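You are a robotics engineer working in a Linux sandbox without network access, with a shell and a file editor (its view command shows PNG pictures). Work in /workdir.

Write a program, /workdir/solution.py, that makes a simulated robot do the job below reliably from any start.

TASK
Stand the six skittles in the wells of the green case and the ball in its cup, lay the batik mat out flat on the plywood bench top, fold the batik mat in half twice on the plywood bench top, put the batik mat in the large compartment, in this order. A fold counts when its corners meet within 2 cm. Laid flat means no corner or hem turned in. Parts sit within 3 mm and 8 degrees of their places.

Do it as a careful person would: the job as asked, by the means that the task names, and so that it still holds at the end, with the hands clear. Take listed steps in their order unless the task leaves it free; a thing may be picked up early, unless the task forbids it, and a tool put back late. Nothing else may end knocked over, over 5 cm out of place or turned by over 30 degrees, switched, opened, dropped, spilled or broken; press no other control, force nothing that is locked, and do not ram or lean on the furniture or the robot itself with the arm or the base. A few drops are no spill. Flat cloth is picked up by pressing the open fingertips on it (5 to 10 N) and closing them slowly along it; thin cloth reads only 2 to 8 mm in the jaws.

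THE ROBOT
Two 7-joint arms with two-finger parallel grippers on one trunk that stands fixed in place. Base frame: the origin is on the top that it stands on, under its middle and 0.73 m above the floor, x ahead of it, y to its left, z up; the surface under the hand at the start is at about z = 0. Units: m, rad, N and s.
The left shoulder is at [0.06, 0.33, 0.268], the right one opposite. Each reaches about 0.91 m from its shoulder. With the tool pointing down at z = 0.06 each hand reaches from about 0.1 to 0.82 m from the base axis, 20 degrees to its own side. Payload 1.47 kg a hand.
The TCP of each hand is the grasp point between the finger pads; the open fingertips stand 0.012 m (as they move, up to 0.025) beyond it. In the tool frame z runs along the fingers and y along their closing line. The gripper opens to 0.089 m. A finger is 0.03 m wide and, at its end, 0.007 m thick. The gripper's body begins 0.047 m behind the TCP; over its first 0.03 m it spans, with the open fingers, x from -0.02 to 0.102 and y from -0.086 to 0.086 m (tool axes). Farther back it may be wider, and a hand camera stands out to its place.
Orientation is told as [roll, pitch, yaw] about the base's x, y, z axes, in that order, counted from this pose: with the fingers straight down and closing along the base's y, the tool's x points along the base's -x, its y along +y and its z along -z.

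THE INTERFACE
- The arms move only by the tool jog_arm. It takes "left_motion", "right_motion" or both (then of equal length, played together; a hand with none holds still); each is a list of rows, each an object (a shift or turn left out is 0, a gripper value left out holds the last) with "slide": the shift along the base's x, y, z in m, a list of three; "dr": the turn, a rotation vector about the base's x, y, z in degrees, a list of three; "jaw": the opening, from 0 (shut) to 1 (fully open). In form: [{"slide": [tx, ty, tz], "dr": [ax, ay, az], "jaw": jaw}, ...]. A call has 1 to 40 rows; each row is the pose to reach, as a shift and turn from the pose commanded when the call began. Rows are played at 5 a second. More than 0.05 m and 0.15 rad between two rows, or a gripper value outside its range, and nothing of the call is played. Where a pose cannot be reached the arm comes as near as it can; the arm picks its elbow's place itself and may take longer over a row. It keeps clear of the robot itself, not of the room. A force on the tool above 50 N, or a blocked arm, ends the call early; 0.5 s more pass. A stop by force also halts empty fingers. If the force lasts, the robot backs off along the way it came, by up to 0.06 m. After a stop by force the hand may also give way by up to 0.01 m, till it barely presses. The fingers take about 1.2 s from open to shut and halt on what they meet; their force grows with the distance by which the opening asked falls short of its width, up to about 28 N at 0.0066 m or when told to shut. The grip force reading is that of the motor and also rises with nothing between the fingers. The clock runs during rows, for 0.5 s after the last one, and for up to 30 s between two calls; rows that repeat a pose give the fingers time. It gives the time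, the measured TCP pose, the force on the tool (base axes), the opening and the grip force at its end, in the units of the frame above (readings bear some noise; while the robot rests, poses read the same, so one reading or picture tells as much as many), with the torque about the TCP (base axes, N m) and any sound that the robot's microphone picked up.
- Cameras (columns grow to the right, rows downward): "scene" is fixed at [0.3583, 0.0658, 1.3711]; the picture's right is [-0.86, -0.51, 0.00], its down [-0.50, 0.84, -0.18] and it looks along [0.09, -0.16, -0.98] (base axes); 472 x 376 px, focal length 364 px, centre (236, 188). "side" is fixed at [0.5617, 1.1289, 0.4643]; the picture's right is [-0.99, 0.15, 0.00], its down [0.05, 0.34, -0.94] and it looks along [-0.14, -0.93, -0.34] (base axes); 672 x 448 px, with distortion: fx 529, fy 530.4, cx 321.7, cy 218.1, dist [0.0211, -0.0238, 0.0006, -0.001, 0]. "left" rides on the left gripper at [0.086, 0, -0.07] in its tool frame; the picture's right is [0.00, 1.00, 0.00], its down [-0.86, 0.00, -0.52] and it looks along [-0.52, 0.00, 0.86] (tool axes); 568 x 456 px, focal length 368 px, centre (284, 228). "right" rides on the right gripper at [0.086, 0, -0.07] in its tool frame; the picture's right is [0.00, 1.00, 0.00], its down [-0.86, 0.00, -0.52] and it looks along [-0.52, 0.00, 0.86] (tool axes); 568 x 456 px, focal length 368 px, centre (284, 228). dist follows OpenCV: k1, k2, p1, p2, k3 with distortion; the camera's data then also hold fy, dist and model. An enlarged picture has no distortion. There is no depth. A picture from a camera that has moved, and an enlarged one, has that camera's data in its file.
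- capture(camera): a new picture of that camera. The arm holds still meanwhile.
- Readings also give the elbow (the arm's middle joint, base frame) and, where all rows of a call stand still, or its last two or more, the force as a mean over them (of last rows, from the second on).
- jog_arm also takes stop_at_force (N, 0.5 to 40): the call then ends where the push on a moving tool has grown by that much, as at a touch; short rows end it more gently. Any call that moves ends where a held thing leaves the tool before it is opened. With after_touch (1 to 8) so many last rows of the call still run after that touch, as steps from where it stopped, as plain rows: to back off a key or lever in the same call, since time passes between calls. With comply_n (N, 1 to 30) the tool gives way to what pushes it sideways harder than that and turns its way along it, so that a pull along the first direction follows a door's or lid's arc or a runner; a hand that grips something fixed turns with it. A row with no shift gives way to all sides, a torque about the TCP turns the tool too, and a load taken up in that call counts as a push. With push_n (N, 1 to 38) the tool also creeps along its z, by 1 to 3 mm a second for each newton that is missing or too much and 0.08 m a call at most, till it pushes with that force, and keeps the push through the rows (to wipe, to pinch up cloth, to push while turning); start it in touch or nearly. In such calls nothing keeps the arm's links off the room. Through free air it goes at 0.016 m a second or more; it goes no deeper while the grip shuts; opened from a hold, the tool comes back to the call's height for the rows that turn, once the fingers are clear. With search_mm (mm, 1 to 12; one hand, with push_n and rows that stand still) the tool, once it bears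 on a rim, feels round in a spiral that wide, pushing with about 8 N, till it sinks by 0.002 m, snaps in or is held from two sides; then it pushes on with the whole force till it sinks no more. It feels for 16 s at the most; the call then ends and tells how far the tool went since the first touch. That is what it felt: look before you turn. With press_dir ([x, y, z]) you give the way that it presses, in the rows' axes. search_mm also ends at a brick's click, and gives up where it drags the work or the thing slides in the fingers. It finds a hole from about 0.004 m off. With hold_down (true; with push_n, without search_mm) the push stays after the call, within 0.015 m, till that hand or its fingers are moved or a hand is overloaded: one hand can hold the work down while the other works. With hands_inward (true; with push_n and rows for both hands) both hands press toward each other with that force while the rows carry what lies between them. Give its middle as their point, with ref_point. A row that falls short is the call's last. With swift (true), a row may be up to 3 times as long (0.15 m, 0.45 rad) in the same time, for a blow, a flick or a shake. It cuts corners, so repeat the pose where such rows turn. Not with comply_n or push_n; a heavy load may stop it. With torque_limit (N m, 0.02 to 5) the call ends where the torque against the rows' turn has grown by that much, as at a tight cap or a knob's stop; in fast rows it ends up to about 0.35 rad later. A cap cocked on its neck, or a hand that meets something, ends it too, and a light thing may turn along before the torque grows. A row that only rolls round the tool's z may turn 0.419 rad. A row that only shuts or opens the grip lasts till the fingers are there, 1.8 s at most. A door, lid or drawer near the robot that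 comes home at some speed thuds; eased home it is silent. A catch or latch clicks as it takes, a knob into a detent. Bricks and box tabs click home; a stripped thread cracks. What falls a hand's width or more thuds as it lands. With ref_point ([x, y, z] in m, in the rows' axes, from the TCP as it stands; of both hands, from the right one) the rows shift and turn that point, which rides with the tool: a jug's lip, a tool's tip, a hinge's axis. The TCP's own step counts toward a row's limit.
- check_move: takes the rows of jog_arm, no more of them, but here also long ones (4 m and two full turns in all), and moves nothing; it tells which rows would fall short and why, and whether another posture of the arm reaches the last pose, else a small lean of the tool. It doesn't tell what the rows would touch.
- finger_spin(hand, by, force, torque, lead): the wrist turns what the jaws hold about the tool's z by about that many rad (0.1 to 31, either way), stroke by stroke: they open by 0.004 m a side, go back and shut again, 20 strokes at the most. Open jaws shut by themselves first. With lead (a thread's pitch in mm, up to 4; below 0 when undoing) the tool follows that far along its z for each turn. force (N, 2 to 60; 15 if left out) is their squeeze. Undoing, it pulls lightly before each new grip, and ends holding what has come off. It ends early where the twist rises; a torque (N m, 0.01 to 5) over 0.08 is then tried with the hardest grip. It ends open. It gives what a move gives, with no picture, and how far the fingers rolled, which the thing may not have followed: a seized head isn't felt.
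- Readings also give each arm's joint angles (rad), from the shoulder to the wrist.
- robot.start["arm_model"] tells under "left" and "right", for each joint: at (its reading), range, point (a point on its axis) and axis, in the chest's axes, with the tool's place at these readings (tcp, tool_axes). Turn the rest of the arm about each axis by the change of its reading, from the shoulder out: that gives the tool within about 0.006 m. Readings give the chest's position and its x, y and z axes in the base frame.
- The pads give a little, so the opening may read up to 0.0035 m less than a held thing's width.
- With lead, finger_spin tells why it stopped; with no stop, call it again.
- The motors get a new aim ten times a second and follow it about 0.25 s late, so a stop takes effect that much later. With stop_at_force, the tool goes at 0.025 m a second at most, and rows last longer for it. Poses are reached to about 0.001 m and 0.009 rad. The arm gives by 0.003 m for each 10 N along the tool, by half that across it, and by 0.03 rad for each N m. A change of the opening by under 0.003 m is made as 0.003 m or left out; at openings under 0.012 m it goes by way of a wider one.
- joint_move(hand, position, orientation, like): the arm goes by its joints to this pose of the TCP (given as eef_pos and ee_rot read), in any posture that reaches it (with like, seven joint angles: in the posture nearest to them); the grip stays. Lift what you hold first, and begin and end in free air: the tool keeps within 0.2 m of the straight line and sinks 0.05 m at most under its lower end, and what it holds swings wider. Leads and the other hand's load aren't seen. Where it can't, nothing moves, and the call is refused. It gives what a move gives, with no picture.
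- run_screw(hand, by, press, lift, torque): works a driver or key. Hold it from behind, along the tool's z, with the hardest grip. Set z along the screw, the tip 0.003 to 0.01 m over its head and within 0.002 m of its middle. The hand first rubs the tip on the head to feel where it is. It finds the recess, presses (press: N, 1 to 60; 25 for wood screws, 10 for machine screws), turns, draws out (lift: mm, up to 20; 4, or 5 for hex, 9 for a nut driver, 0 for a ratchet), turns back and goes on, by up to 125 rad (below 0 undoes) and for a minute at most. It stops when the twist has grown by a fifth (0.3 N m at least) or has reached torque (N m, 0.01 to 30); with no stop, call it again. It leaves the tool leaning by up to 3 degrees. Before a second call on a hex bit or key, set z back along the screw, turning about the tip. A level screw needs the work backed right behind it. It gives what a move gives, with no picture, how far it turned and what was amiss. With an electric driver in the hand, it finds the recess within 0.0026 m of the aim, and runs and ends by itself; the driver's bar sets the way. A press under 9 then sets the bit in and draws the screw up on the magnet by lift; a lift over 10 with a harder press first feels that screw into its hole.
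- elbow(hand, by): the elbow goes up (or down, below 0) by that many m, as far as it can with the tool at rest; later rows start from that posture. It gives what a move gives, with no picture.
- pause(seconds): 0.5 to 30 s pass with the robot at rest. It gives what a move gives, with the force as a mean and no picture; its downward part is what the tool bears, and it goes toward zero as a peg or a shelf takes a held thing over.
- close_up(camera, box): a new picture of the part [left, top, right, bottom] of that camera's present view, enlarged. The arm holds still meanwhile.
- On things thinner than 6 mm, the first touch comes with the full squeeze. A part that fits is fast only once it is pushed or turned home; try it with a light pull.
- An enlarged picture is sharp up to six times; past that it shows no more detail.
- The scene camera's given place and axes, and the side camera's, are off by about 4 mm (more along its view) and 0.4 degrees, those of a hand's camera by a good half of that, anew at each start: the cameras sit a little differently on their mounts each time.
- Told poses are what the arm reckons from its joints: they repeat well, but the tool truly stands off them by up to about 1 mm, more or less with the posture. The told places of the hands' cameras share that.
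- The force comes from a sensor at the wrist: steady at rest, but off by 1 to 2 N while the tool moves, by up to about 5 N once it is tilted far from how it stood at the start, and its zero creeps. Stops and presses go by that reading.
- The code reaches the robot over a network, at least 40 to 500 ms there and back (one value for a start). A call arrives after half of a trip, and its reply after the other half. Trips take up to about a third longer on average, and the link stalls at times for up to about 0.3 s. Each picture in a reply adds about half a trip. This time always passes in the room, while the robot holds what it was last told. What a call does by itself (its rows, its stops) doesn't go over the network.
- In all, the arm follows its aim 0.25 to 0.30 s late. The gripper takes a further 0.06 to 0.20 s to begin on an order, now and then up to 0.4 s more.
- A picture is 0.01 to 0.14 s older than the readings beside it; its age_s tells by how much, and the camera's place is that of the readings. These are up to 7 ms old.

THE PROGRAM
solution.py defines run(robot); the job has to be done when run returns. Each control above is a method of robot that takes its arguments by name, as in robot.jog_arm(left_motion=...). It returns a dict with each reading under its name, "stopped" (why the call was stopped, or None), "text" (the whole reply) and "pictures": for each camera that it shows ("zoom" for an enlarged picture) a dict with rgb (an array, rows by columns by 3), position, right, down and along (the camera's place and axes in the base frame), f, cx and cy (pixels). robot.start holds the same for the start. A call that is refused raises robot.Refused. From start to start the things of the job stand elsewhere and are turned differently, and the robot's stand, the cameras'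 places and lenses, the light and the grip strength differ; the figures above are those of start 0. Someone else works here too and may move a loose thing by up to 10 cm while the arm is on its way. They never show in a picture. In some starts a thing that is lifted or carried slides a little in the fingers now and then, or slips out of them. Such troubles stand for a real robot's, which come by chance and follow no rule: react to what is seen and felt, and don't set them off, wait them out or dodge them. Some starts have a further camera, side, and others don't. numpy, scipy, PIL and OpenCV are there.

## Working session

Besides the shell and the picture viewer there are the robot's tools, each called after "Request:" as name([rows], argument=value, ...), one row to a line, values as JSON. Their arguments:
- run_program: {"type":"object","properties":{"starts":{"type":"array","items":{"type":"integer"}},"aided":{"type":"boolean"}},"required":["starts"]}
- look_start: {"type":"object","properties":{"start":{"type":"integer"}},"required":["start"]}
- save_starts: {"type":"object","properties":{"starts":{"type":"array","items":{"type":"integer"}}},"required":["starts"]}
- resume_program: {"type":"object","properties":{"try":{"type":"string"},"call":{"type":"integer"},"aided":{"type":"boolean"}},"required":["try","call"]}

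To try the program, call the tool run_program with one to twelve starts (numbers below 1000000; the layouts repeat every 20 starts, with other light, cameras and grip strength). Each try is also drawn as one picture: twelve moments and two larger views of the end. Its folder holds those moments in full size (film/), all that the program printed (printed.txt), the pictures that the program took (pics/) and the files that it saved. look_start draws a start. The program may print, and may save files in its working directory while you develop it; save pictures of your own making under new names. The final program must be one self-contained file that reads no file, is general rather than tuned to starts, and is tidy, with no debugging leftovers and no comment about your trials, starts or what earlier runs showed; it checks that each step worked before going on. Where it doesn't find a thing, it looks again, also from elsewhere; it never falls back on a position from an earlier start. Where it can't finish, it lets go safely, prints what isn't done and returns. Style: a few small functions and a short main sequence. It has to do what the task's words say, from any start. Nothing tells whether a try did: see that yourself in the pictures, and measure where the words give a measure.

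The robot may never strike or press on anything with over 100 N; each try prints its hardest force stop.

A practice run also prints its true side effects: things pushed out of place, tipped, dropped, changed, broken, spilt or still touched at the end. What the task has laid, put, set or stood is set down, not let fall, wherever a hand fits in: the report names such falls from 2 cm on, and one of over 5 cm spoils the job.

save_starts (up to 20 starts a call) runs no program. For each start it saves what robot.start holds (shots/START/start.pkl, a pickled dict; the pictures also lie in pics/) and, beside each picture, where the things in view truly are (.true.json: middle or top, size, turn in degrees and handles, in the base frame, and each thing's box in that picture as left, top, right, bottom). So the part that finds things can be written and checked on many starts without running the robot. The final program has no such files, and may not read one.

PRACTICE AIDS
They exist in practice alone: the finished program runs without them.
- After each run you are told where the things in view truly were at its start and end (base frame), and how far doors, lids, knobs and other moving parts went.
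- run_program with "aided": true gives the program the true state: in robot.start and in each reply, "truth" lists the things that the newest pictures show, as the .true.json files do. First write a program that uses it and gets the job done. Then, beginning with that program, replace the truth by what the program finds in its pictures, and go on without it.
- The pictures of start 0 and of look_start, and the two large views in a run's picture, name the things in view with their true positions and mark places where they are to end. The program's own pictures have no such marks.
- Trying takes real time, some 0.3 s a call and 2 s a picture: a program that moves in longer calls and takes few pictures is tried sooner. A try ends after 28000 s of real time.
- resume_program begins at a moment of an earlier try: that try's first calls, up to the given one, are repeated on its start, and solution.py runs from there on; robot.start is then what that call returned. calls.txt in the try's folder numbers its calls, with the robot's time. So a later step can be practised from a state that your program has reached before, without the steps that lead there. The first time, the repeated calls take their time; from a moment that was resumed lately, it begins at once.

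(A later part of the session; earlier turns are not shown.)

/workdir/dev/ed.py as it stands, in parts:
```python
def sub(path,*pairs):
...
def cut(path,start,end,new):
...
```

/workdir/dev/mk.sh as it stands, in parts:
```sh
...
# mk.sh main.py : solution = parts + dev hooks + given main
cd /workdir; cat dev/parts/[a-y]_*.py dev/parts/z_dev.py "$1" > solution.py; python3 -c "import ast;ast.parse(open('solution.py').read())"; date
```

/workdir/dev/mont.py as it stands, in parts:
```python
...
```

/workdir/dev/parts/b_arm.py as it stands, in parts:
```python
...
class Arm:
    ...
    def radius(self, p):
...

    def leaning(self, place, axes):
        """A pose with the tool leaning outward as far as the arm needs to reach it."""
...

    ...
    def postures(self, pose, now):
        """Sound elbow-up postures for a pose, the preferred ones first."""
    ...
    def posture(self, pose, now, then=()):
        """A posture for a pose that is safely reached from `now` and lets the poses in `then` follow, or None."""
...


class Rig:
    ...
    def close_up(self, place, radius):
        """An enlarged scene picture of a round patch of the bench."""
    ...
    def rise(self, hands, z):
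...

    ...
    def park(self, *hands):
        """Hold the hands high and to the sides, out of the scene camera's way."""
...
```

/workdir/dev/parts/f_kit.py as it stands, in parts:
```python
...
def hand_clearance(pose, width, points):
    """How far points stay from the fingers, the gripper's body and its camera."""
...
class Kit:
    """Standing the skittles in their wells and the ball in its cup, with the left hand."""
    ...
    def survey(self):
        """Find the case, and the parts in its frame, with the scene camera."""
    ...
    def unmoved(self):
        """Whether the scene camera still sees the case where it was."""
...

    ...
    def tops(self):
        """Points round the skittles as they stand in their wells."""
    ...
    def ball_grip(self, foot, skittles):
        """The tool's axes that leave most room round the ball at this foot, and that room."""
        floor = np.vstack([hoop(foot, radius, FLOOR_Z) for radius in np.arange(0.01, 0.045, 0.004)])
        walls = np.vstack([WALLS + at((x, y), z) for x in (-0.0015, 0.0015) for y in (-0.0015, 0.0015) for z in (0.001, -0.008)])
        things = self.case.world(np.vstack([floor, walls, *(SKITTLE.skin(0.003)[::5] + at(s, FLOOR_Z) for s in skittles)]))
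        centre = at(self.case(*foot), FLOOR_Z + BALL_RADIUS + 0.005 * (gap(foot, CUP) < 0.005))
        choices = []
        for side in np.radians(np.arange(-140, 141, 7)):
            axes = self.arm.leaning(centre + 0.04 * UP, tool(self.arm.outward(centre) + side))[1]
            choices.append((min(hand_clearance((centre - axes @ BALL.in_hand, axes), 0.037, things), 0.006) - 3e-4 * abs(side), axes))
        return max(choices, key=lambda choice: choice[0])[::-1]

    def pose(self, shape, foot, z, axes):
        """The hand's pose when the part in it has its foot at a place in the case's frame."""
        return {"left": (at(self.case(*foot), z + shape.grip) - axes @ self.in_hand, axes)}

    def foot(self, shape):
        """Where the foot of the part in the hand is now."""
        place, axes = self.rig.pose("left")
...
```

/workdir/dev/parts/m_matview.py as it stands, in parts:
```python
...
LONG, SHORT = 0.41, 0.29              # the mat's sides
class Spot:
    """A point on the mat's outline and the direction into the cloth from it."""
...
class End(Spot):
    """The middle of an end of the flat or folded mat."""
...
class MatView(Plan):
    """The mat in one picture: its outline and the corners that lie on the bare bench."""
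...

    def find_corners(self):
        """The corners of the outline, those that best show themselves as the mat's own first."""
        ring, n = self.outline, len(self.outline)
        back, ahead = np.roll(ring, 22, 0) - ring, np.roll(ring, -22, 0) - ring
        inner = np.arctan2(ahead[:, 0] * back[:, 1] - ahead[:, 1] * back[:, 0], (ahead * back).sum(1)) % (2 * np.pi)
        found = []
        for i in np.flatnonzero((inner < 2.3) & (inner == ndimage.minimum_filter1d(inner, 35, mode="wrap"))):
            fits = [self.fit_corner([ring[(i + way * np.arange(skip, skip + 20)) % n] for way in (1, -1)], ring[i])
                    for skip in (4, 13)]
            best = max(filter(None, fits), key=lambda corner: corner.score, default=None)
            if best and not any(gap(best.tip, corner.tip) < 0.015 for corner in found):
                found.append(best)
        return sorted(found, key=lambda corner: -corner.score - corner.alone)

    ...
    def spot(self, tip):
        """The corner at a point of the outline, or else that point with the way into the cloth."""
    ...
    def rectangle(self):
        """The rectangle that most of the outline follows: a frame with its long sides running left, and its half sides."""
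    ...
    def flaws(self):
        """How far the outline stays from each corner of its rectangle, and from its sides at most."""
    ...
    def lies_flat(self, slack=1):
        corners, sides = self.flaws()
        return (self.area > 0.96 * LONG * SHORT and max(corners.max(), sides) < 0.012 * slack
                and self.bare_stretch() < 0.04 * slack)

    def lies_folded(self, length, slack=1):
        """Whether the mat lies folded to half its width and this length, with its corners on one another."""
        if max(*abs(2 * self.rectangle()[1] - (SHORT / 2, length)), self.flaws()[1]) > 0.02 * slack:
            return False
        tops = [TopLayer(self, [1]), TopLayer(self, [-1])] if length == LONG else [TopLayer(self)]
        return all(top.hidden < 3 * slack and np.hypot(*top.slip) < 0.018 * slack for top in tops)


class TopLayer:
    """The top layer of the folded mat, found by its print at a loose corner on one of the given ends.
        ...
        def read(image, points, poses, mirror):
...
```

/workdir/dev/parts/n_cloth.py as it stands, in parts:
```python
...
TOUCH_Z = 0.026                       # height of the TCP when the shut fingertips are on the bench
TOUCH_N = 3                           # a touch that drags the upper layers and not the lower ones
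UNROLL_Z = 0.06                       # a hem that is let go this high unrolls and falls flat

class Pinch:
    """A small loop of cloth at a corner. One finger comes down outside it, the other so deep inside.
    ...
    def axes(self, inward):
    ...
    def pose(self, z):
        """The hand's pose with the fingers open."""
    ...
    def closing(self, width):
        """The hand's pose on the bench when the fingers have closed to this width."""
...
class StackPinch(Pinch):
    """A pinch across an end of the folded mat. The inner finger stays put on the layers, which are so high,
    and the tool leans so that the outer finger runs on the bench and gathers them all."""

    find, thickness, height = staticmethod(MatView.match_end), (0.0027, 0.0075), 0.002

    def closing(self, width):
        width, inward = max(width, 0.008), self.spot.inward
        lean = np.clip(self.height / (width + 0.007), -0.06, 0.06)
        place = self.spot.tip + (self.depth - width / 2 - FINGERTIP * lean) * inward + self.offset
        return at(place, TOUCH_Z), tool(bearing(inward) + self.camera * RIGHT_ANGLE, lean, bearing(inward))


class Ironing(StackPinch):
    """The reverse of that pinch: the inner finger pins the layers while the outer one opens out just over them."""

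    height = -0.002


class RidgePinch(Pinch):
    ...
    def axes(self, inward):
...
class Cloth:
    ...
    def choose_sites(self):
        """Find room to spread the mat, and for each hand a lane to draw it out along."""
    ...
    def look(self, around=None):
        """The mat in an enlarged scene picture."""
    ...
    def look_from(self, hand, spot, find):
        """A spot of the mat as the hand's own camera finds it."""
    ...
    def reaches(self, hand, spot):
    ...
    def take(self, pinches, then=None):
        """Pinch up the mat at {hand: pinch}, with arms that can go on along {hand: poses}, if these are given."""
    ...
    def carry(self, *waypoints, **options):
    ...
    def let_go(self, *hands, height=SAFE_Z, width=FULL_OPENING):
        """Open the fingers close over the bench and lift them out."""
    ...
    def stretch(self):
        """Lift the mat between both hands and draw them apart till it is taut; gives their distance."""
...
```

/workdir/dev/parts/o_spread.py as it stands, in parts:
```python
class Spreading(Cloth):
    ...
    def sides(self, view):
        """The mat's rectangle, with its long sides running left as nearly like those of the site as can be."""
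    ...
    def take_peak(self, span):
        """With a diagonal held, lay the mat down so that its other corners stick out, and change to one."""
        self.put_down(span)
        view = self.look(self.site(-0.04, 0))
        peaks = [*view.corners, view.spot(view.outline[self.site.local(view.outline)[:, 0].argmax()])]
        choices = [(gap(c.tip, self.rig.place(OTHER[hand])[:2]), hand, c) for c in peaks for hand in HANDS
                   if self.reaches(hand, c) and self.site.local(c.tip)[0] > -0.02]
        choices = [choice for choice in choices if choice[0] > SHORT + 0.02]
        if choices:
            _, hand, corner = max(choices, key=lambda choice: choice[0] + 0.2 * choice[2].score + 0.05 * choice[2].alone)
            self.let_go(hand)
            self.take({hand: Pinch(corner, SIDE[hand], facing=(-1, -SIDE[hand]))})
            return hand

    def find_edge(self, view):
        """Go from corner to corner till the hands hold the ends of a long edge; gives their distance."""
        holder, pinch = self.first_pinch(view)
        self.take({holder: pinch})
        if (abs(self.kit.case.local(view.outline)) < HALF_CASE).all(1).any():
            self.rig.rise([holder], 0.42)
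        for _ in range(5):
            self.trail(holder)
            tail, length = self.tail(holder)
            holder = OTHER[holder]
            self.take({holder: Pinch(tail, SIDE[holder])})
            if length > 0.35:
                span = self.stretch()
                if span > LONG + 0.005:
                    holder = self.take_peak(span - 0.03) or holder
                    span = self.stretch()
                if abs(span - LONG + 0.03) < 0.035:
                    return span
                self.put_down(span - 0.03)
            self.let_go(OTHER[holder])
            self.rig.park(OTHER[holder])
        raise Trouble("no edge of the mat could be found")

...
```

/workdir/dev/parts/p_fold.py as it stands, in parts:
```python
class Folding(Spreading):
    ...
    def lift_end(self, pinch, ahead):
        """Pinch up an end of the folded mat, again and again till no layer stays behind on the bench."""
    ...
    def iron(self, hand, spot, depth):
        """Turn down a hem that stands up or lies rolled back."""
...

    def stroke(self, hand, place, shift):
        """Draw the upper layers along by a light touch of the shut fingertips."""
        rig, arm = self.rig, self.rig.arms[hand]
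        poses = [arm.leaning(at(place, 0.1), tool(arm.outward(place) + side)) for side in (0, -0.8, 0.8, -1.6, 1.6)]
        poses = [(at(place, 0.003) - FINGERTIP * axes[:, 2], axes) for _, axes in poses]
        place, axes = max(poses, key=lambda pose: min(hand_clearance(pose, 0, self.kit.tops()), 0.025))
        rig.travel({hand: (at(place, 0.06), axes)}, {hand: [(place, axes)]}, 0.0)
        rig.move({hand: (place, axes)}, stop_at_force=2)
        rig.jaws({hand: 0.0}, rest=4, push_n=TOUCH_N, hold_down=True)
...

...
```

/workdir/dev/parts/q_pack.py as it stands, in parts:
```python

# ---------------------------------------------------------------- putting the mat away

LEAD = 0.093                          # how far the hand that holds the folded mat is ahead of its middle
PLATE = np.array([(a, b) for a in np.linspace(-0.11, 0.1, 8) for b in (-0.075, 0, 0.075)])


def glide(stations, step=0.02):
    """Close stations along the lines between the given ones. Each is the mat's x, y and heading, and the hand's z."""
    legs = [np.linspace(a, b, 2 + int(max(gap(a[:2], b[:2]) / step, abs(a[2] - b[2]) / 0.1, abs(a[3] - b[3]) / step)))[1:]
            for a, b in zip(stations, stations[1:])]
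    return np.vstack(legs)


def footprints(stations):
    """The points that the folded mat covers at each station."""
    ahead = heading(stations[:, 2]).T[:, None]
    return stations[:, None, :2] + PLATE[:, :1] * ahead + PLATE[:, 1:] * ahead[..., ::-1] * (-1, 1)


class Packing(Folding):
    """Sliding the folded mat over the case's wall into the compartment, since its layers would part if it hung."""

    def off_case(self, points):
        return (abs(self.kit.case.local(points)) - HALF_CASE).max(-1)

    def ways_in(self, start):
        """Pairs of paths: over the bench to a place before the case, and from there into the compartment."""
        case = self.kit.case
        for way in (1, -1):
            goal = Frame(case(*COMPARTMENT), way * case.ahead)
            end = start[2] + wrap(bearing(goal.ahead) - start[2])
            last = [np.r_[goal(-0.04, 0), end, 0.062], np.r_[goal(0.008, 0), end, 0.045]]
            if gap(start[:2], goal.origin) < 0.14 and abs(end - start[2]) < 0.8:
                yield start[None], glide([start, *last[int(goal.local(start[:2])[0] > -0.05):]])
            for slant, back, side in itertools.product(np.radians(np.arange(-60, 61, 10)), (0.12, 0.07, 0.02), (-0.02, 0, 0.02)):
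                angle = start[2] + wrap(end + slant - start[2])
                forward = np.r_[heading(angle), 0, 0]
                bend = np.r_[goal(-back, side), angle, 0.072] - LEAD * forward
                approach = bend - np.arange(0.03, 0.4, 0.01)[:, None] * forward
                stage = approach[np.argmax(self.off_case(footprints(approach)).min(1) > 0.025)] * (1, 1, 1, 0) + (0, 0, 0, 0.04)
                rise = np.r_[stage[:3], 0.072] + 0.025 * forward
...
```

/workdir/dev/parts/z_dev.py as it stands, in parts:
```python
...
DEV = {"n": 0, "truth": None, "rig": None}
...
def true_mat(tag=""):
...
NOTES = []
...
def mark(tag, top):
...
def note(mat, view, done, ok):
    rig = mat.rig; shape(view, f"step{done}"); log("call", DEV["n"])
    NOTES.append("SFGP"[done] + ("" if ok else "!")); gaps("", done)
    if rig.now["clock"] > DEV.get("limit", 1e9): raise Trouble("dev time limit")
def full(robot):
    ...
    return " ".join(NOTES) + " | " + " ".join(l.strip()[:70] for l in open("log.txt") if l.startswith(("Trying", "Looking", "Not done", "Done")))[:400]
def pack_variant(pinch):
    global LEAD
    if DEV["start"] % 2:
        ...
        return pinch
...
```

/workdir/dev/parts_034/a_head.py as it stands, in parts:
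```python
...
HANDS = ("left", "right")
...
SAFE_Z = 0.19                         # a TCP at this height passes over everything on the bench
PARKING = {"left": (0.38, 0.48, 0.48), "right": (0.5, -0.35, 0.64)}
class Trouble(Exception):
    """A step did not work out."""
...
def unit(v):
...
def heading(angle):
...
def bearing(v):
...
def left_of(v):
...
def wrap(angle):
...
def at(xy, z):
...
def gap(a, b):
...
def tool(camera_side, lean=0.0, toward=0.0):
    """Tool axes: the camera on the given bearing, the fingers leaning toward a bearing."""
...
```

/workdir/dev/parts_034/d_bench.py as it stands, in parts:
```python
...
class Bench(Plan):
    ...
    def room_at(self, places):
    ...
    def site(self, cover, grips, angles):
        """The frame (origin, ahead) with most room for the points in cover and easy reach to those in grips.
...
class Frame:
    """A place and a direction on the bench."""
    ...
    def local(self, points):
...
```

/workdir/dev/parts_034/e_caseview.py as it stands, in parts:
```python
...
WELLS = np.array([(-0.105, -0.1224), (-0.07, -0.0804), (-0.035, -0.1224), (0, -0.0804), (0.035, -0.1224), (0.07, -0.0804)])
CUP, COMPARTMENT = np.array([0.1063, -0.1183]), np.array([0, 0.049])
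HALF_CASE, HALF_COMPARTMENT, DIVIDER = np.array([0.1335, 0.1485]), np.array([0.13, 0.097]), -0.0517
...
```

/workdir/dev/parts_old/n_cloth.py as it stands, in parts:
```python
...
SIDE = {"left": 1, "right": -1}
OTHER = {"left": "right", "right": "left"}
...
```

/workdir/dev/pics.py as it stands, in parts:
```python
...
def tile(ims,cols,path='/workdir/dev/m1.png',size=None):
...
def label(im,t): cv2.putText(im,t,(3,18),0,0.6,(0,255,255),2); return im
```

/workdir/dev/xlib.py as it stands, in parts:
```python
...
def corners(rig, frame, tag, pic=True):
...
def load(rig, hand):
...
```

View /workdir/dev/m1.png

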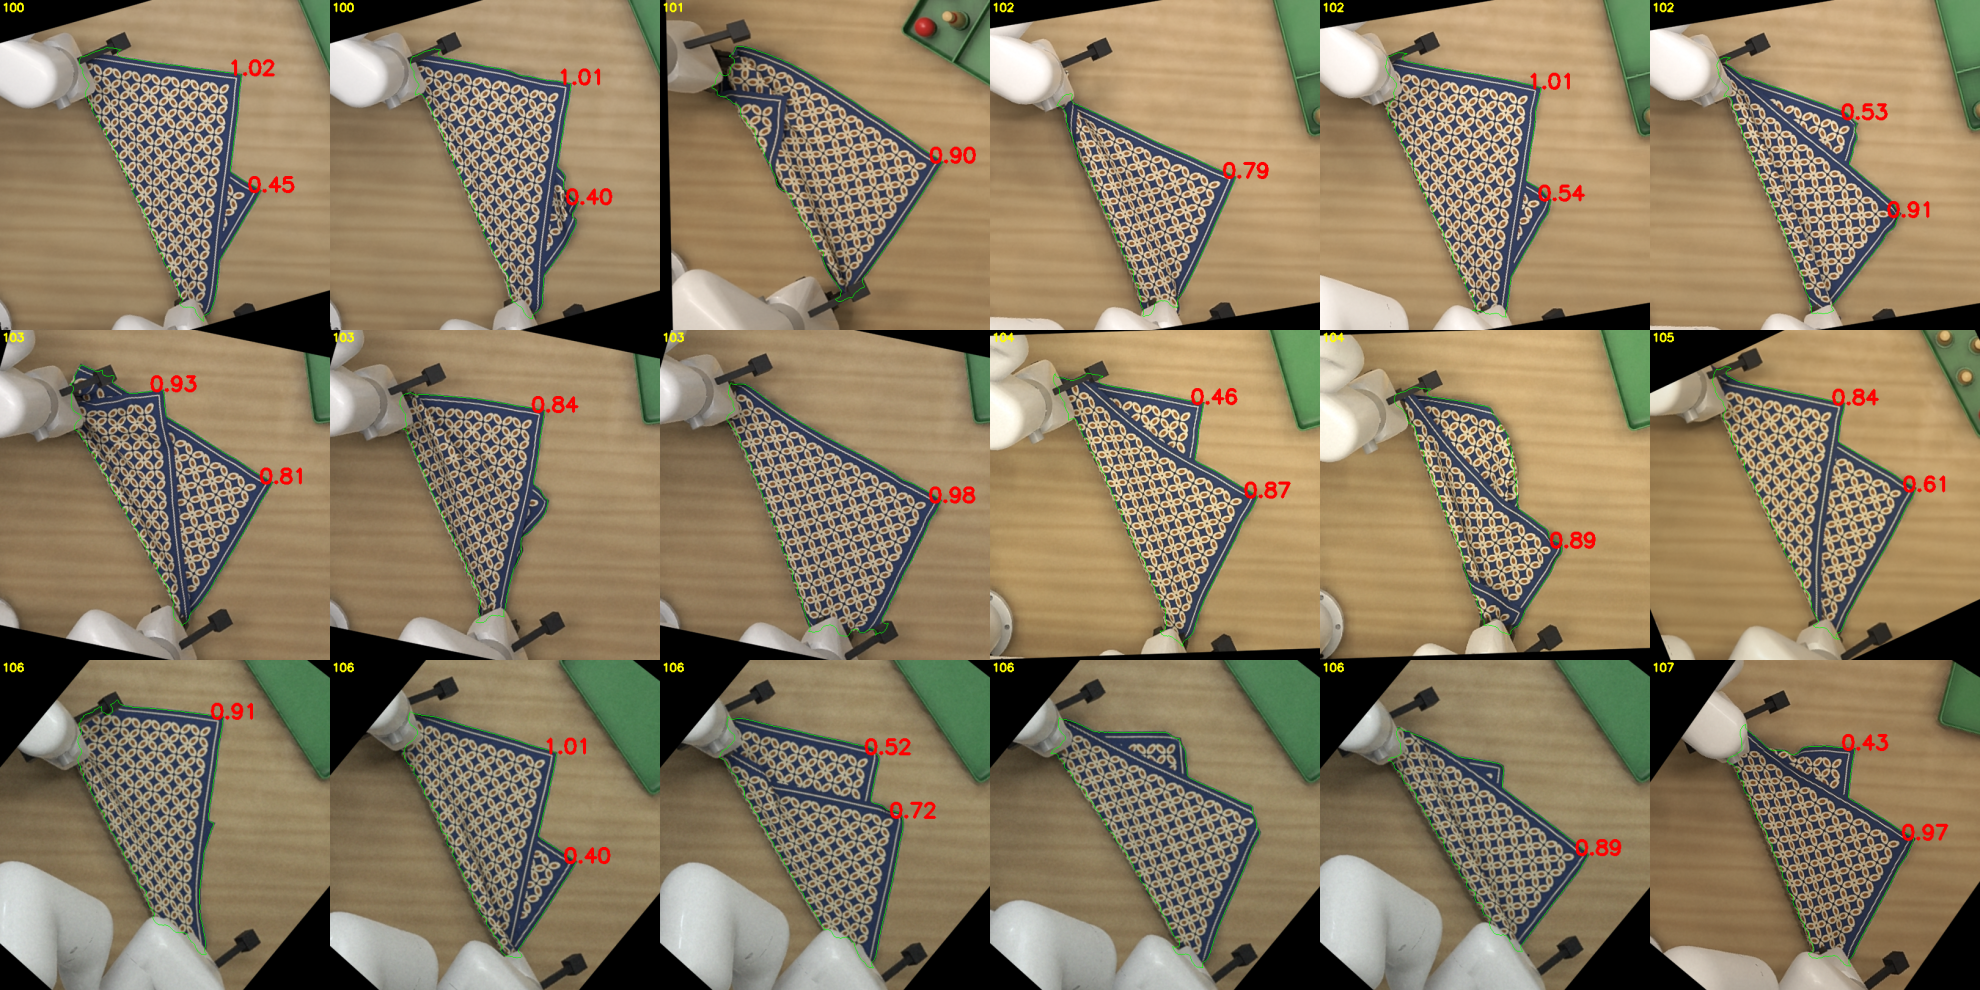

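```bash
cd /workdir; cp -r dev/parts dev/parts_069; cat > dev/e1.py <<'E'
from ed import *
sub('parts/m_matview.py',('''    def find_corners(self):''','''    def uncovered(self, corner, place):
        """How much of the blue border shows on the way from a corner to a place; another layer would hide it."""
        start = corner.tip + 0.022 * corner.inward
        lines = [np.linspace(start, place + b * left_of(unit(place - start)), 50)[15:42] for b in np.arange(-0.05, 0.051, 0.004)]
        return np.nan_to_num(self.read(self.blue, lines)).mean(1).max()

    def find_corners(self):'''),
('''        if max(*abs(2 * self.rectangle()[1] - (SHORT / 2, length)), self.flaws()[1]) > 0.02 * slack:
''','''        corners, sides = self.flaws()
        if max(*abs(2 * self.rectangle()[1] - (SHORT / 2, length)), corners.max(), sides) > 0.018 * slack:
'''))
cut('parts/o_spread.py','''        choices = [(gap(c.tip''','''    def find_edge''','''        choices = []
        for corner, hand in itertools.product(peaks, HANDS):
            kept = self.rig.place(OTHER[hand])[:2]
            if self.reaches(hand, corner) and self.site.local(corner.tip)[0] > -0.02 and gap(corner.tip, kept) > SHORT + 0.02:
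                choices.append((gap(corner.tip, kept) + 0.2 * corner.score + 0.4 * view.uncovered(corner, kept), hand, corner))
        if choices:
            _, hand, corner = max(choices, key=lambda choice: choice[0])
            self.let_go(hand)
            self.take({hand: Pinch(corner, SIDE[hand], facing=(-1, -SIDE[hand]))})
            return hand

''')
sub('parts/o_spread.py',('''                span = self.stretch()
                if span > LONG + 0.005:
                    holder = self.take_peak(span - 0.03) or holder
                    span = self.stretch()
                if abs(span - LONG + 0.03) < 0.035:
''','''                span, cornered = self.stretch(), all(pinch.spot.clean for pinch in self.held.values())
                if span > LONG + 0.005:
                    holder = self.take_peak(span - 0.03) or holder
                    span, cornered = self.stretch(), True
                if cornered and abs(span - LONG + 0.03) < 0.035:
'''))
cut('parts/p_fold.py','''    def stroke(self''',None,'''    def extent(self, frame, way):
        """How far the scene camera sees the mat reach to the left (1) or the right (-1) in a frame."""
        view = MatView(self.rig.close_up(frame.origin, 0.25), frame.origin)
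        if view.outline is None:
            raise Trouble("the mat is no longer where it was")
        across, along = (frame.local(view.outline) * way).T
        along = along[abs(across) < 0.055]
        return np.median(along[along > along.max(initial=0) - 0.02])

    def fold_across(self, view):
        """Turn one end of the folded mat over onto the other, and draw it on till the crease lies in the middle.

        The upper layer gains on the lower one round the crease, so the end where it is the shorter is taken."""
        frame, (short, long) = self.sides(view)
        top = max((TopLayer(view, [end]) for end in (-1, 1)), key=lambda top: top.slip[0])
        s = int(np.sign(frame.local(top.corner)[1]))
        pinch = StackPinch(End(frame(0, s * long), -s * frame.left, short), s, 0.036, offset=0.02 * frame.ahead)
        self.lift_end(pinch, frame.ahead)
        end = End(pinch.spot.tip - 2 * s * long * frame.left, s * frame.left, short)
        def short_of(distance, z):
            place = end.tip + (pinch.depth + distance) * end.inward + pinch.offset + 0.002 * frame.ahead
            return {"right": (at(place, z), None)}
        self.carry(short_of(0.18, 0.17), step=0.025)
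        middle = long - CREASE - self.extent(frame, -s)
        self.carry(short_of(0.11, 0.16), step=0.025)
        end, distance = self.look_from("right", end, MatView.match_end), 0.055
        self.carry(short_of(0.075, 0.115), step=0.02)
        for _ in range(6):
            self.carry(short_of(distance, 0.075), step=0.01)
            spare = self.extent(frame, s) - middle
            log("crease", s, distance, spare)
            if spare < 0.0015:
                break
            distance = max(distance - min(1.7 * spare, 0.025), -0.01)
        self.let_go("right")
        self.iron_end(end, frame.ahead)

    def iron_end(self, end, ahead):
        """Iron the loose corners of the folded mat, and first the whole end if that lies turned back."""
        self.rig.park(*HANDS)
        top = TopLayer(self.look())
        mark("r", top)
        lanes = [(-0.045, 0.115), (0.05, 0.115), (-0.045, 0.085)] if top.hidden > 2 else []
        for side, depth in [*lanes, (0.05, 0.085)]:
            self.iron("right", Spot(end.tip + side * ahead, end.inward), depth)
        log(extra_iron(self, end, ahead))
''')
sub('parts/n_cloth.py',('''TOUCH_N = 3                           # a touch that drags the upper layers and not the lower ones
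''','''CREASE = 0.0055                       # what each half of the twice folded mat loses to the round of its crease
'''),('''(0.0027, 0.0075), 0.002''','''(0.0027, 0.022), 0.002'''),
('''class Ironing(''','''class CreasePinch(StackPinch):
    """That pinch across the crease of the twice folded mat."""

    height = 0.004


class Ironing('''))
open('/workdir/dev/parts/q_pack.py','w').write('''

# ---------------------------------------------------------------- putting the mat away

TRAIL = 0.14                          # the towed mat swings in behind the hand like a trailer of this length
PLATE = np.array([(a, b) for a in np.linspace(-0.175, 0.03, 8) for b in (-0.073, 0, 0.073)])


def tow(corners, angle, goal):
    """Stations along the lines between the corners: the hand's x and y, the mat's heading and the hand's.

    The hand is turned ahead of the mat, to twist it toward the goal's heading."""
    places = np.vstack([corners[0], *(np.linspace(a, b, 2 + int(gap(a, b) / 0.02))[1:] for a, b in zip(corners, corners[1:]))])
    stations = []
    for place, step in zip(places[1:], np.diff(places, axis=0)):
        aim = bearing(step) + np.clip(wrap(goal - bearing(step)), -1.4, 1.4)
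        twist = np.clip(2 * wrap(aim - angle), -0.7, 0.7)
        angle += step @ left_of(heading(angle)) / TRAIL + 5 * twist * np.hypot(*step)
        stations.append([*place, angle, angle + twist])
    return np.array(stations)


def footprints(stations):
    """The points that the folded mat covers at each station."""
    ahead = heading(stations[:, 2]).T[:, None]
    return stations[:, None, :2] + PLATE[:, :1] * ahead + PLATE[:, 1:] * ahead[..., ::-1] * (-1, 1)


class Packing(Folding):
    """Towing the folded mat over the case's wall into the compartment, since its layers would part if it hung."""

    def off_case(self, points):
        return (abs(self.kit.case.local(points)) - HALF_CASE).max(-1)

    def ways_in(self, start, angle):
        """Paths from the start into the compartment, by one bend or two."""
        for way in (1, -1):
            goal = Frame(self.kit.case(*COMPARTMENT), way * self.kit.case.ahead)
            far = [[goal(-back, side)] for back in (0.12, 0.18, 0.24, 0.3) for side in np.arange(-0.24, 0.25, 0.06)]
            for first, back, side in itertools.product([[], *far], (-0.07, 0, 0.06, 0.12, 0.17), (-0.025, 0, 0.025)):
                yield tow([start, *first, goal(-back, side), goal(0.079, 0)], angle, bearing(goal.ahead))

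    def cost(self, path):
        """How awkward a path is: by how askew the mat ends, by what it brushes, by backing and by the reach."""
        points, case = footprints(path), self.kit.case
        askew = abs(np.sin(path[-1, 2] - bearing(case.ahead)))
        parts = np.linalg.norm(case.local(points)[..., None, :] - np.vstack([WELLS, CUP]), axis=-1).min()
        astray = (self.bench.room_at(points) == 0) & (self.off_case(points) > 0.03)
        backing = np.maximum(-(np.diff(path[:, :2], axis=0) * heading(path[1:, 2]).T).sum(1), 0).sum()
        reach = self.rig.arms["left"].radius(path[:, :2]).max()
        return (8 * askew + 100 * max(0.04 - parts, 0) + 10 * max(0.055 - parts, 0) + 3 * astray.mean(1).max()
                + 30 * backing + 5 * max(reach - 0.7, 0) + 0.01 * len(path))

    def poses(self, pinch, path):
        """The hand's poses along a path: low over the bench, and from where it rises for the case's wall."""
        near = np.minimum.accumulate(self.off_case(footprints(path)).min(1))
        heights = np.minimum(np.interp(near, (0.015, 0.045), (0.074, 0.04)),
                             np.interp(np.linalg.norm(path[:, :2] - path[-1, :2], axis=1), (0, 0.05, 0.08), (0.045, 0.062, 0.074)))
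        poses = [self.rig.arms["left"].leaning(at(station, z), pinch.axes(-heading(station[3]))) for station, z in zip(path, heights)]
        low = max((near > 0.045).sum(), 1)
        return poses[:low], poses[low:]

    def plan(self, pinch):
        """The hand's poses along the best way in that the arm can follow; this also settles the camera's side."""
        arm, heads, inward = self.rig.arms["left"], self.kit.tops(), pinch.spot.inward
        for path in sorted(self.ways_in(pinch.closing(0)[0][:2], bearing(-inward)), key=self.cost)[:120]:
            for pinch.camera in (-1, 1):
                transfer, entry = self.poses(pinch, path)
                if (all(hand_clearance(pose, 0.03, heads) > 0.01 for pose in entry)
                        and arm.posture(pinch.pose(SAFE_Z), self.rig.joints("left"), [pinch.pose(0.02), *transfer, *entry]) is not None):
                    log("plan", pinch.camera, round(self.cost(path), 2), path[len(transfer) - 1], np.degrees([bearing(-inward), path[len(transfer) - 1, 2], path[-1, 2]]), len(transfer), len(entry))
                    return transfer, entry
        raise Trouble("there is no way to tow the mat into the case")

    def put_away(self, view):
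        """Take the folded mat by its last crease and tow it into the compartment."""
        self.kit.survey()
        frame, (short, long) = view.rectangle()
        way = np.sign(TopLayer(view).axes[0] @ frame.left)
        pinch = CreasePinch(End(frame(0, way * long), -way * frame.left, short), 1, 0.036)
        transfer, entry = self.plan(pinch)
        self.take({"left": pinch}, {"left": [pinch.pose(0.02), *transfer, *entry]})
        self.carry(*({"left": pose} for pose in transfer))
        true_mat("staged")
        if not self.kit.unmoved():
            raise Trouble("the case has been moved")
        self.carry(*({"left": pose} for pose in entry))
        self.let_go("left", width=0.033)

    def lies_inside(self, view):
        return (abs(self.kit.case.local(view.outline) - COMPARTMENT) < HALF_COMPARTMENT + 0.002).all()
''')
cut('parts/z_dev.py','def pack_variant',None,'''def extra_iron(mat, end, ahead):
    if DEV["start"] % 2:
        mat.rig.rise(["right"], SAFE_Z); mat.rig.park("right"); mark("i", TopLayer(mat.look()))
        Ironing.height = 0.0
        mat.iron("right", Spot(end.tip + 0.055 * ahead, end.inward), 0.09)
        Ironing.height = -0.002
''')
sub('parts/z_dev.py',('''    NOTES.append("SFGP"[done]''','''    if done > 1: log("MARK end", [(np.r_[t.axes @ (p[:2] - t.corner), p[2]] * 1000).round().astype(int).tolist() for t in [TopLayer(view)] for p in true_mat()])
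    NOTES.append("SFGP"[done]'''))
E
cd dev; python3 e1.py; cat > t39.py <<'E'
import sys,time; sys.path.insert(0,'/workdir/dev')
from pics import *
ims=[]
class R(FakeRig):
    def joints(s,h): return s.q
    def picture(s,c): return s.scene
for n in range(20):
    st=start(n); rig=R(st); rig.q=next(rig.arms['left'].postures((np.array(PARKING['left']),tool(0,1.1)),np.array(st['left_joint angles'])))
    t=[t for t in json.load(open(f'/workdir/shots/{n}/pics/000_scene.true.json'))['things'] if 'case' in t['name']][0]
    kit=Kit(rig); kit.case=Frame(t['centre'][:2],heading(np.radians(t['yaw']))); mat=Packing(rig,kit); LOG=log; log=lambda *a:0; mat.choose_sites()
    im=np.full((400,400,3),255,np.uint8); px=lambda p:np.int32(np.c_[(np.atleast_2d(p)[:,0]-0.15)*450,(0.47-np.atleast_2d(p)[:,1])*450])
    cv2.polylines(im,[px(np.array([kit.case(*(HALF_CASE*s)) for s in ((1,1),(1,-1),(-1,-1),(-1,1))]))],True,(0,150,0),2)
    for w in [*WELLS,CUP]: cv2.circle(im,tuple(px(kit.case(*w))[0]),5,(0,0,200),-1)
    out=[]
    for s,col in ((-1,(255,0,0)),(1,(200,0,200))):
        f=mat.site; f=Frame(f(0.04,0),f.ahead); pinch=CreasePinch(End(f(0,0),-s*f.left,0.072),1,0.036); t0=time.time(); got=[]
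        log=lambda *a:got.append(a); oc=mat.poses
        def poses(p,path,oc=oc): mat.last=path; return oc(p,path)
        mat.poses=poses
        try: tr,en=mat.plan(pinch); path=mat.last
        except Trouble as e: out.append('FAIL'); mat.poses=oc; continue
        mat.poses=oc
        out.append('c%.2f err%.0f r%.2f n%d+%d %.1fs'%(got[0][2],np.degrees(wrap(2*(path[-1,2]-bearing(kit.case.ahead)))/2),rig.arms['left'].radius(path[:,:2]).max(),len(tr),len(en),time.time()-t0))
        cv2.polylines(im,[px(path[:,:2])],False,col,2)
        for fp in footprints(path)[::-1][::5]: cv2.polylines(im,[px(fp[[0,2,23,21]])],True,col,1)
    print(n,out); ims.append(label(im,str(n))); log=LOG
tile(ims,5)
E
python3 t39.py
```

```text
   site [ 0.44 -0.05] 25.0 margin 0.05973120036985968
   site [0.38 0.  ] 5.0 margin 0.06
   site [ 0.39 -0.05] 5.0 margin 0.06
   plan -1 0.51 [ 0.5397  0.0148 -0.3696  0.3304] [-65.     -21.1758  23.1017] 4 21
Traceback (most recent call last):
  File "/workdir/dev/t39.py", line 23, in <module>
    out.append('c%.2f err%.0f r%.2f n%d+%d %.1fs'%(got[0][2],np.degrees(wrap(2*(path[-1,2]-bearing(kit.case.ahead)))/2),rig.arms['left'].radius(path[:,:2]).max(),len(tr),len(en),time.time()-t0))
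                                                   ~~~^^^
IndexError: list index out of range
```

View /workdir/dev/m1.png

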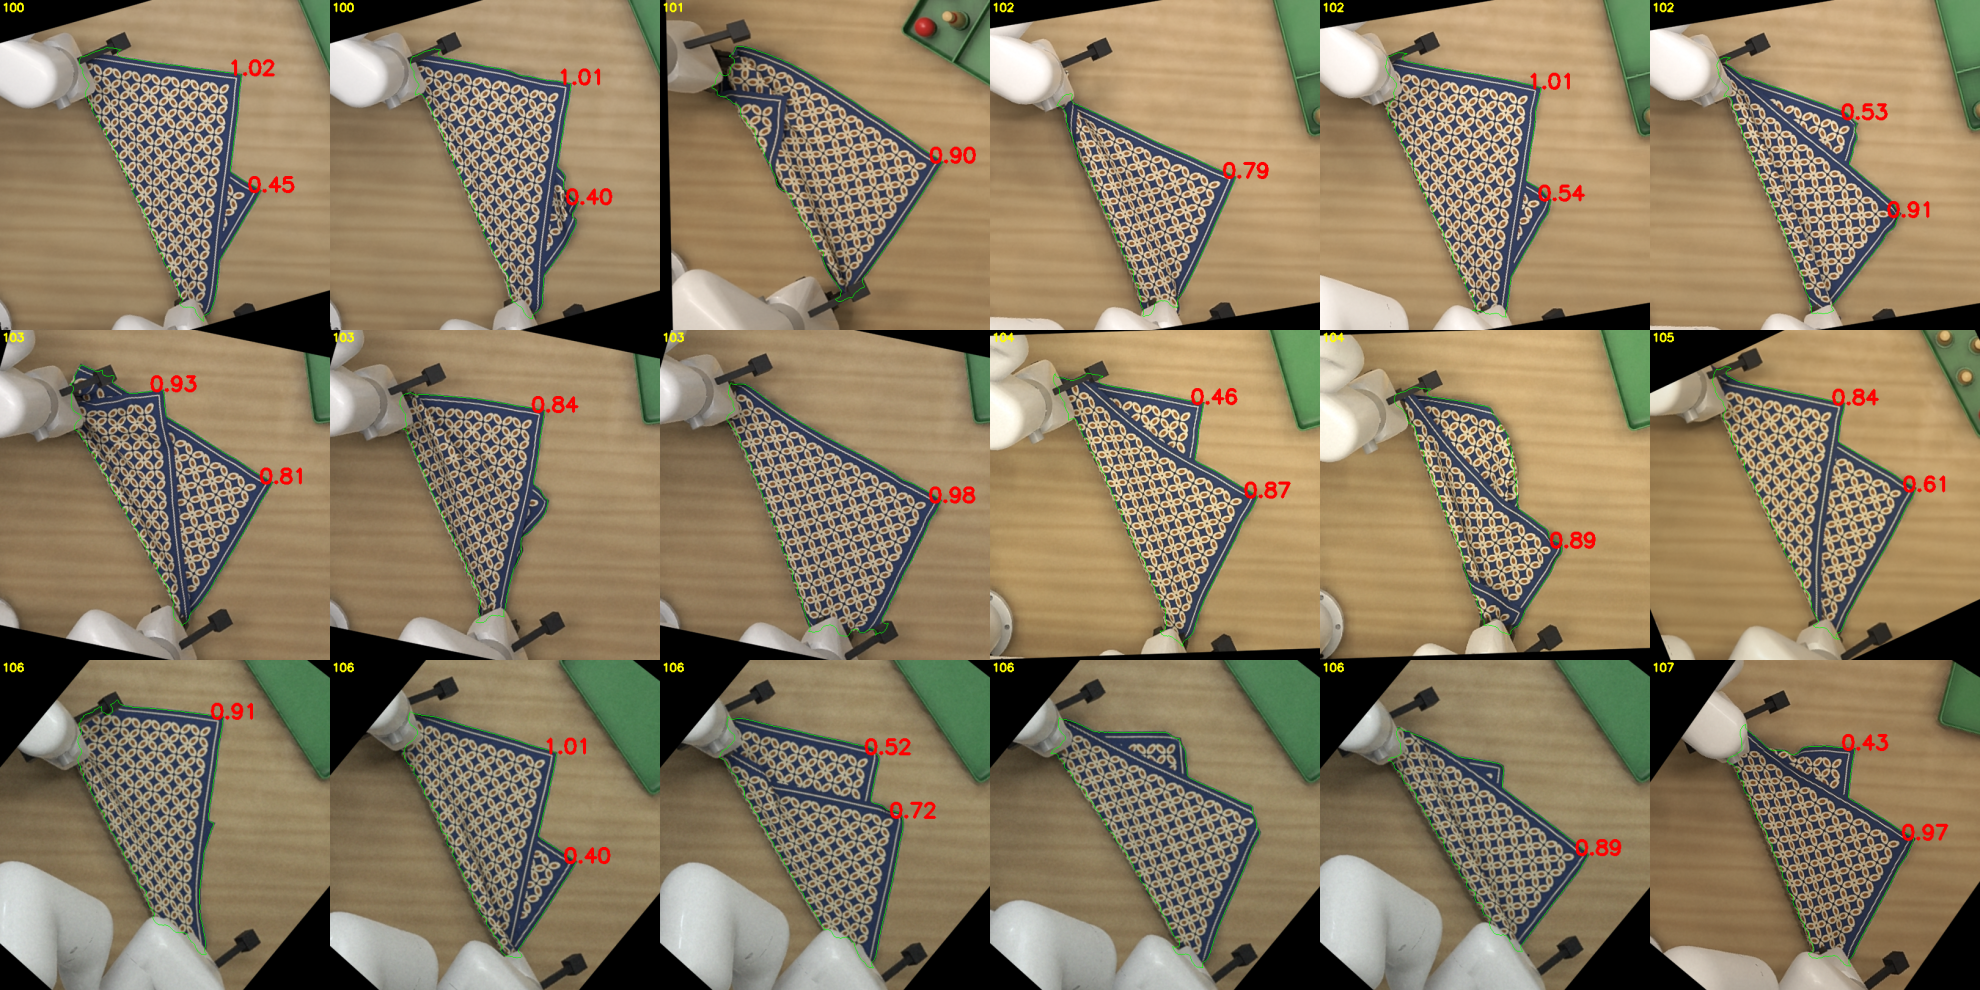

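```bash
cd /workdir/dev; wc -l parts/*; cat t39.py; cat devlib.py
```

```text
   83 parts/a_head.py
  256 parts/b_arm.py
   87 parts/c_view.py
   61 parts/d_bench.py
  145 parts/e_caseview.py
  238 parts/f_kit.py
  230 parts/m_matview.py
  241 parts/n_cloth.py
  138 parts/o_spread.py
   88 parts/p_fold.py
   91 parts/q_pack.py
   44 parts/r_main.py
   87 parts/z_dev.py
 1789 total
import sys,time; sys.path.insert(0,'/workdir/dev')
from pics import *
ims=[]
class R(FakeRig):
    def joints(s,h): return s.q
    def picture(s,c): return s.scene
for n in range(20):
    st=start(n); rig=R(st); rig.q=next(rig.arms['left'].postures((np.array(PARKING['left']),tool(0,1.1)),np.array(st['left_joint angles'])))
    t=[t for t in json.load(open(f'/workdir/shots/{n}/pics/000_scene.true.json'))['things'] if 'case' in t['name']][0]
    kit=Kit(rig); kit.case=Frame(t['centre'][:2],heading(np.radians(t['yaw']))); mat=Packing(rig,kit); LOG=log; log=lambda *a:0; mat.choose_sites()
    im=np.full((400,400,3),255,np.uint8); px=lambda p:np.int32(np.c_[(np.atleast_2d(p)[:,0]-0.15)*450,(0.47-np.atleast_2d(p)[:,1])*450])
    cv2.polylines(im,[px(np.array([kit.case(*(HALF_CASE*s)) for s in ((1,1),(1,-1),(-1,-1),(-1,1))]))],True,(0,150,0),2)
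    for w in [*WELLS,CUP]: cv2.circle(im,tuple(px(kit.case(*w))[0]),5,(0,0,200),-1)
    out=[]
    for s,col in ((-1,(255,0,0)),(1,(200,0,200))):
        f=mat.site; f=Frame(f(0.04,0),f.ahead); pinch=CreasePinch(End(f(0,0),-s*f.left,0.072),1,0.036); t0=time.time(); got=[]
        log=lambda *a:got.append(a); oc=mat.poses
        def poses(p,path,oc=oc): mat.last=path; return oc(p,path)
        mat.poses=poses
        try: tr,en=mat.plan(pinch); path=mat.last
        except Trouble as e: out.append('FAIL'); mat.poses=oc; continue
        mat.poses=oc
        out.append('c%.2f err%.0f r%.2f n%d+%d %.1fs'%(got[0][2],np.degrees(wrap(2*(path[-1,2]-bearing(kit.case.ahead)))/2),rig.arms['left'].radius(path[:,:2]).max(),len(tr),len(en),time.time()-t0))
        cv2.polylines(im,[px(path[:,:2])],False,col,2)
        for fp in footprints(path)[::-1][::5]: cv2.polylines(im,[px(fp[[0,2,23,21]])],True,col,1)
    print(n,out); ims.append(label(im,str(n))); log=LOG
tile(ims,5)
import json, glob, os, pickle, sys
for _f in sorted(glob.glob('/workdir/dev/parts/[a-y]_*.py')): exec(compile(open(_f).read(),_f,'exec'))
np.set_printoptions(precision=4,suppress=True,linewidth=170)
from mont import mont
def cam(f):
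    if f.endswith('.png'): f=f[:-4]
    c=json.load(open(f+'.json')); c['rgb']=np.ascontiguousarray(cv2.imread(f+'.png')[:,:,::-1])
    for k in ('position','right','down','along'): c[k]=np.array(c[k])
    return c
def drawmat(pic,v,corners=None):
    im=cv2.remap(pic['rgb'],v.pixels,None,cv2.INTER_LINEAR)[:,:,::-1].copy()
    px=lambda p:tuple(int(round(t)) for t in (p-v.origin)/v.cell)
    if v.outline is not None:
        cv2.polylines(im,[np.array([px(p) for p in v.outline])],True,(0,255,0),1)
    im=im[::-1].copy(); H=im.shape[0]; fl=lambda p:(px(p)[0],H-1-px(p)[1])
    for c in (v.corners if corners is None else corners):
        cv2.circle(im,fl(c.tip),4,(0,0,255),1); cv2.line(im,fl(c.tip),fl(c.tip-0.02*c.inward),(0,0,255),1)
        cv2.putText(im,'%.2f %d'%(c.score,c.alone),fl(c.tip-0.03*c.inward),0,0.45,(0,0,255),1)
    return im
def log(*a): print("  ",*a)
class FakeRig:
    def __init__(s,start): s.arms={h:Arm(start,h) for h in HANDS}; s.scene=start['pictures']['scene']
def start(n): return pickle.load(open(f'/workdir/shots/{n}/start.pkl','rb'))
```

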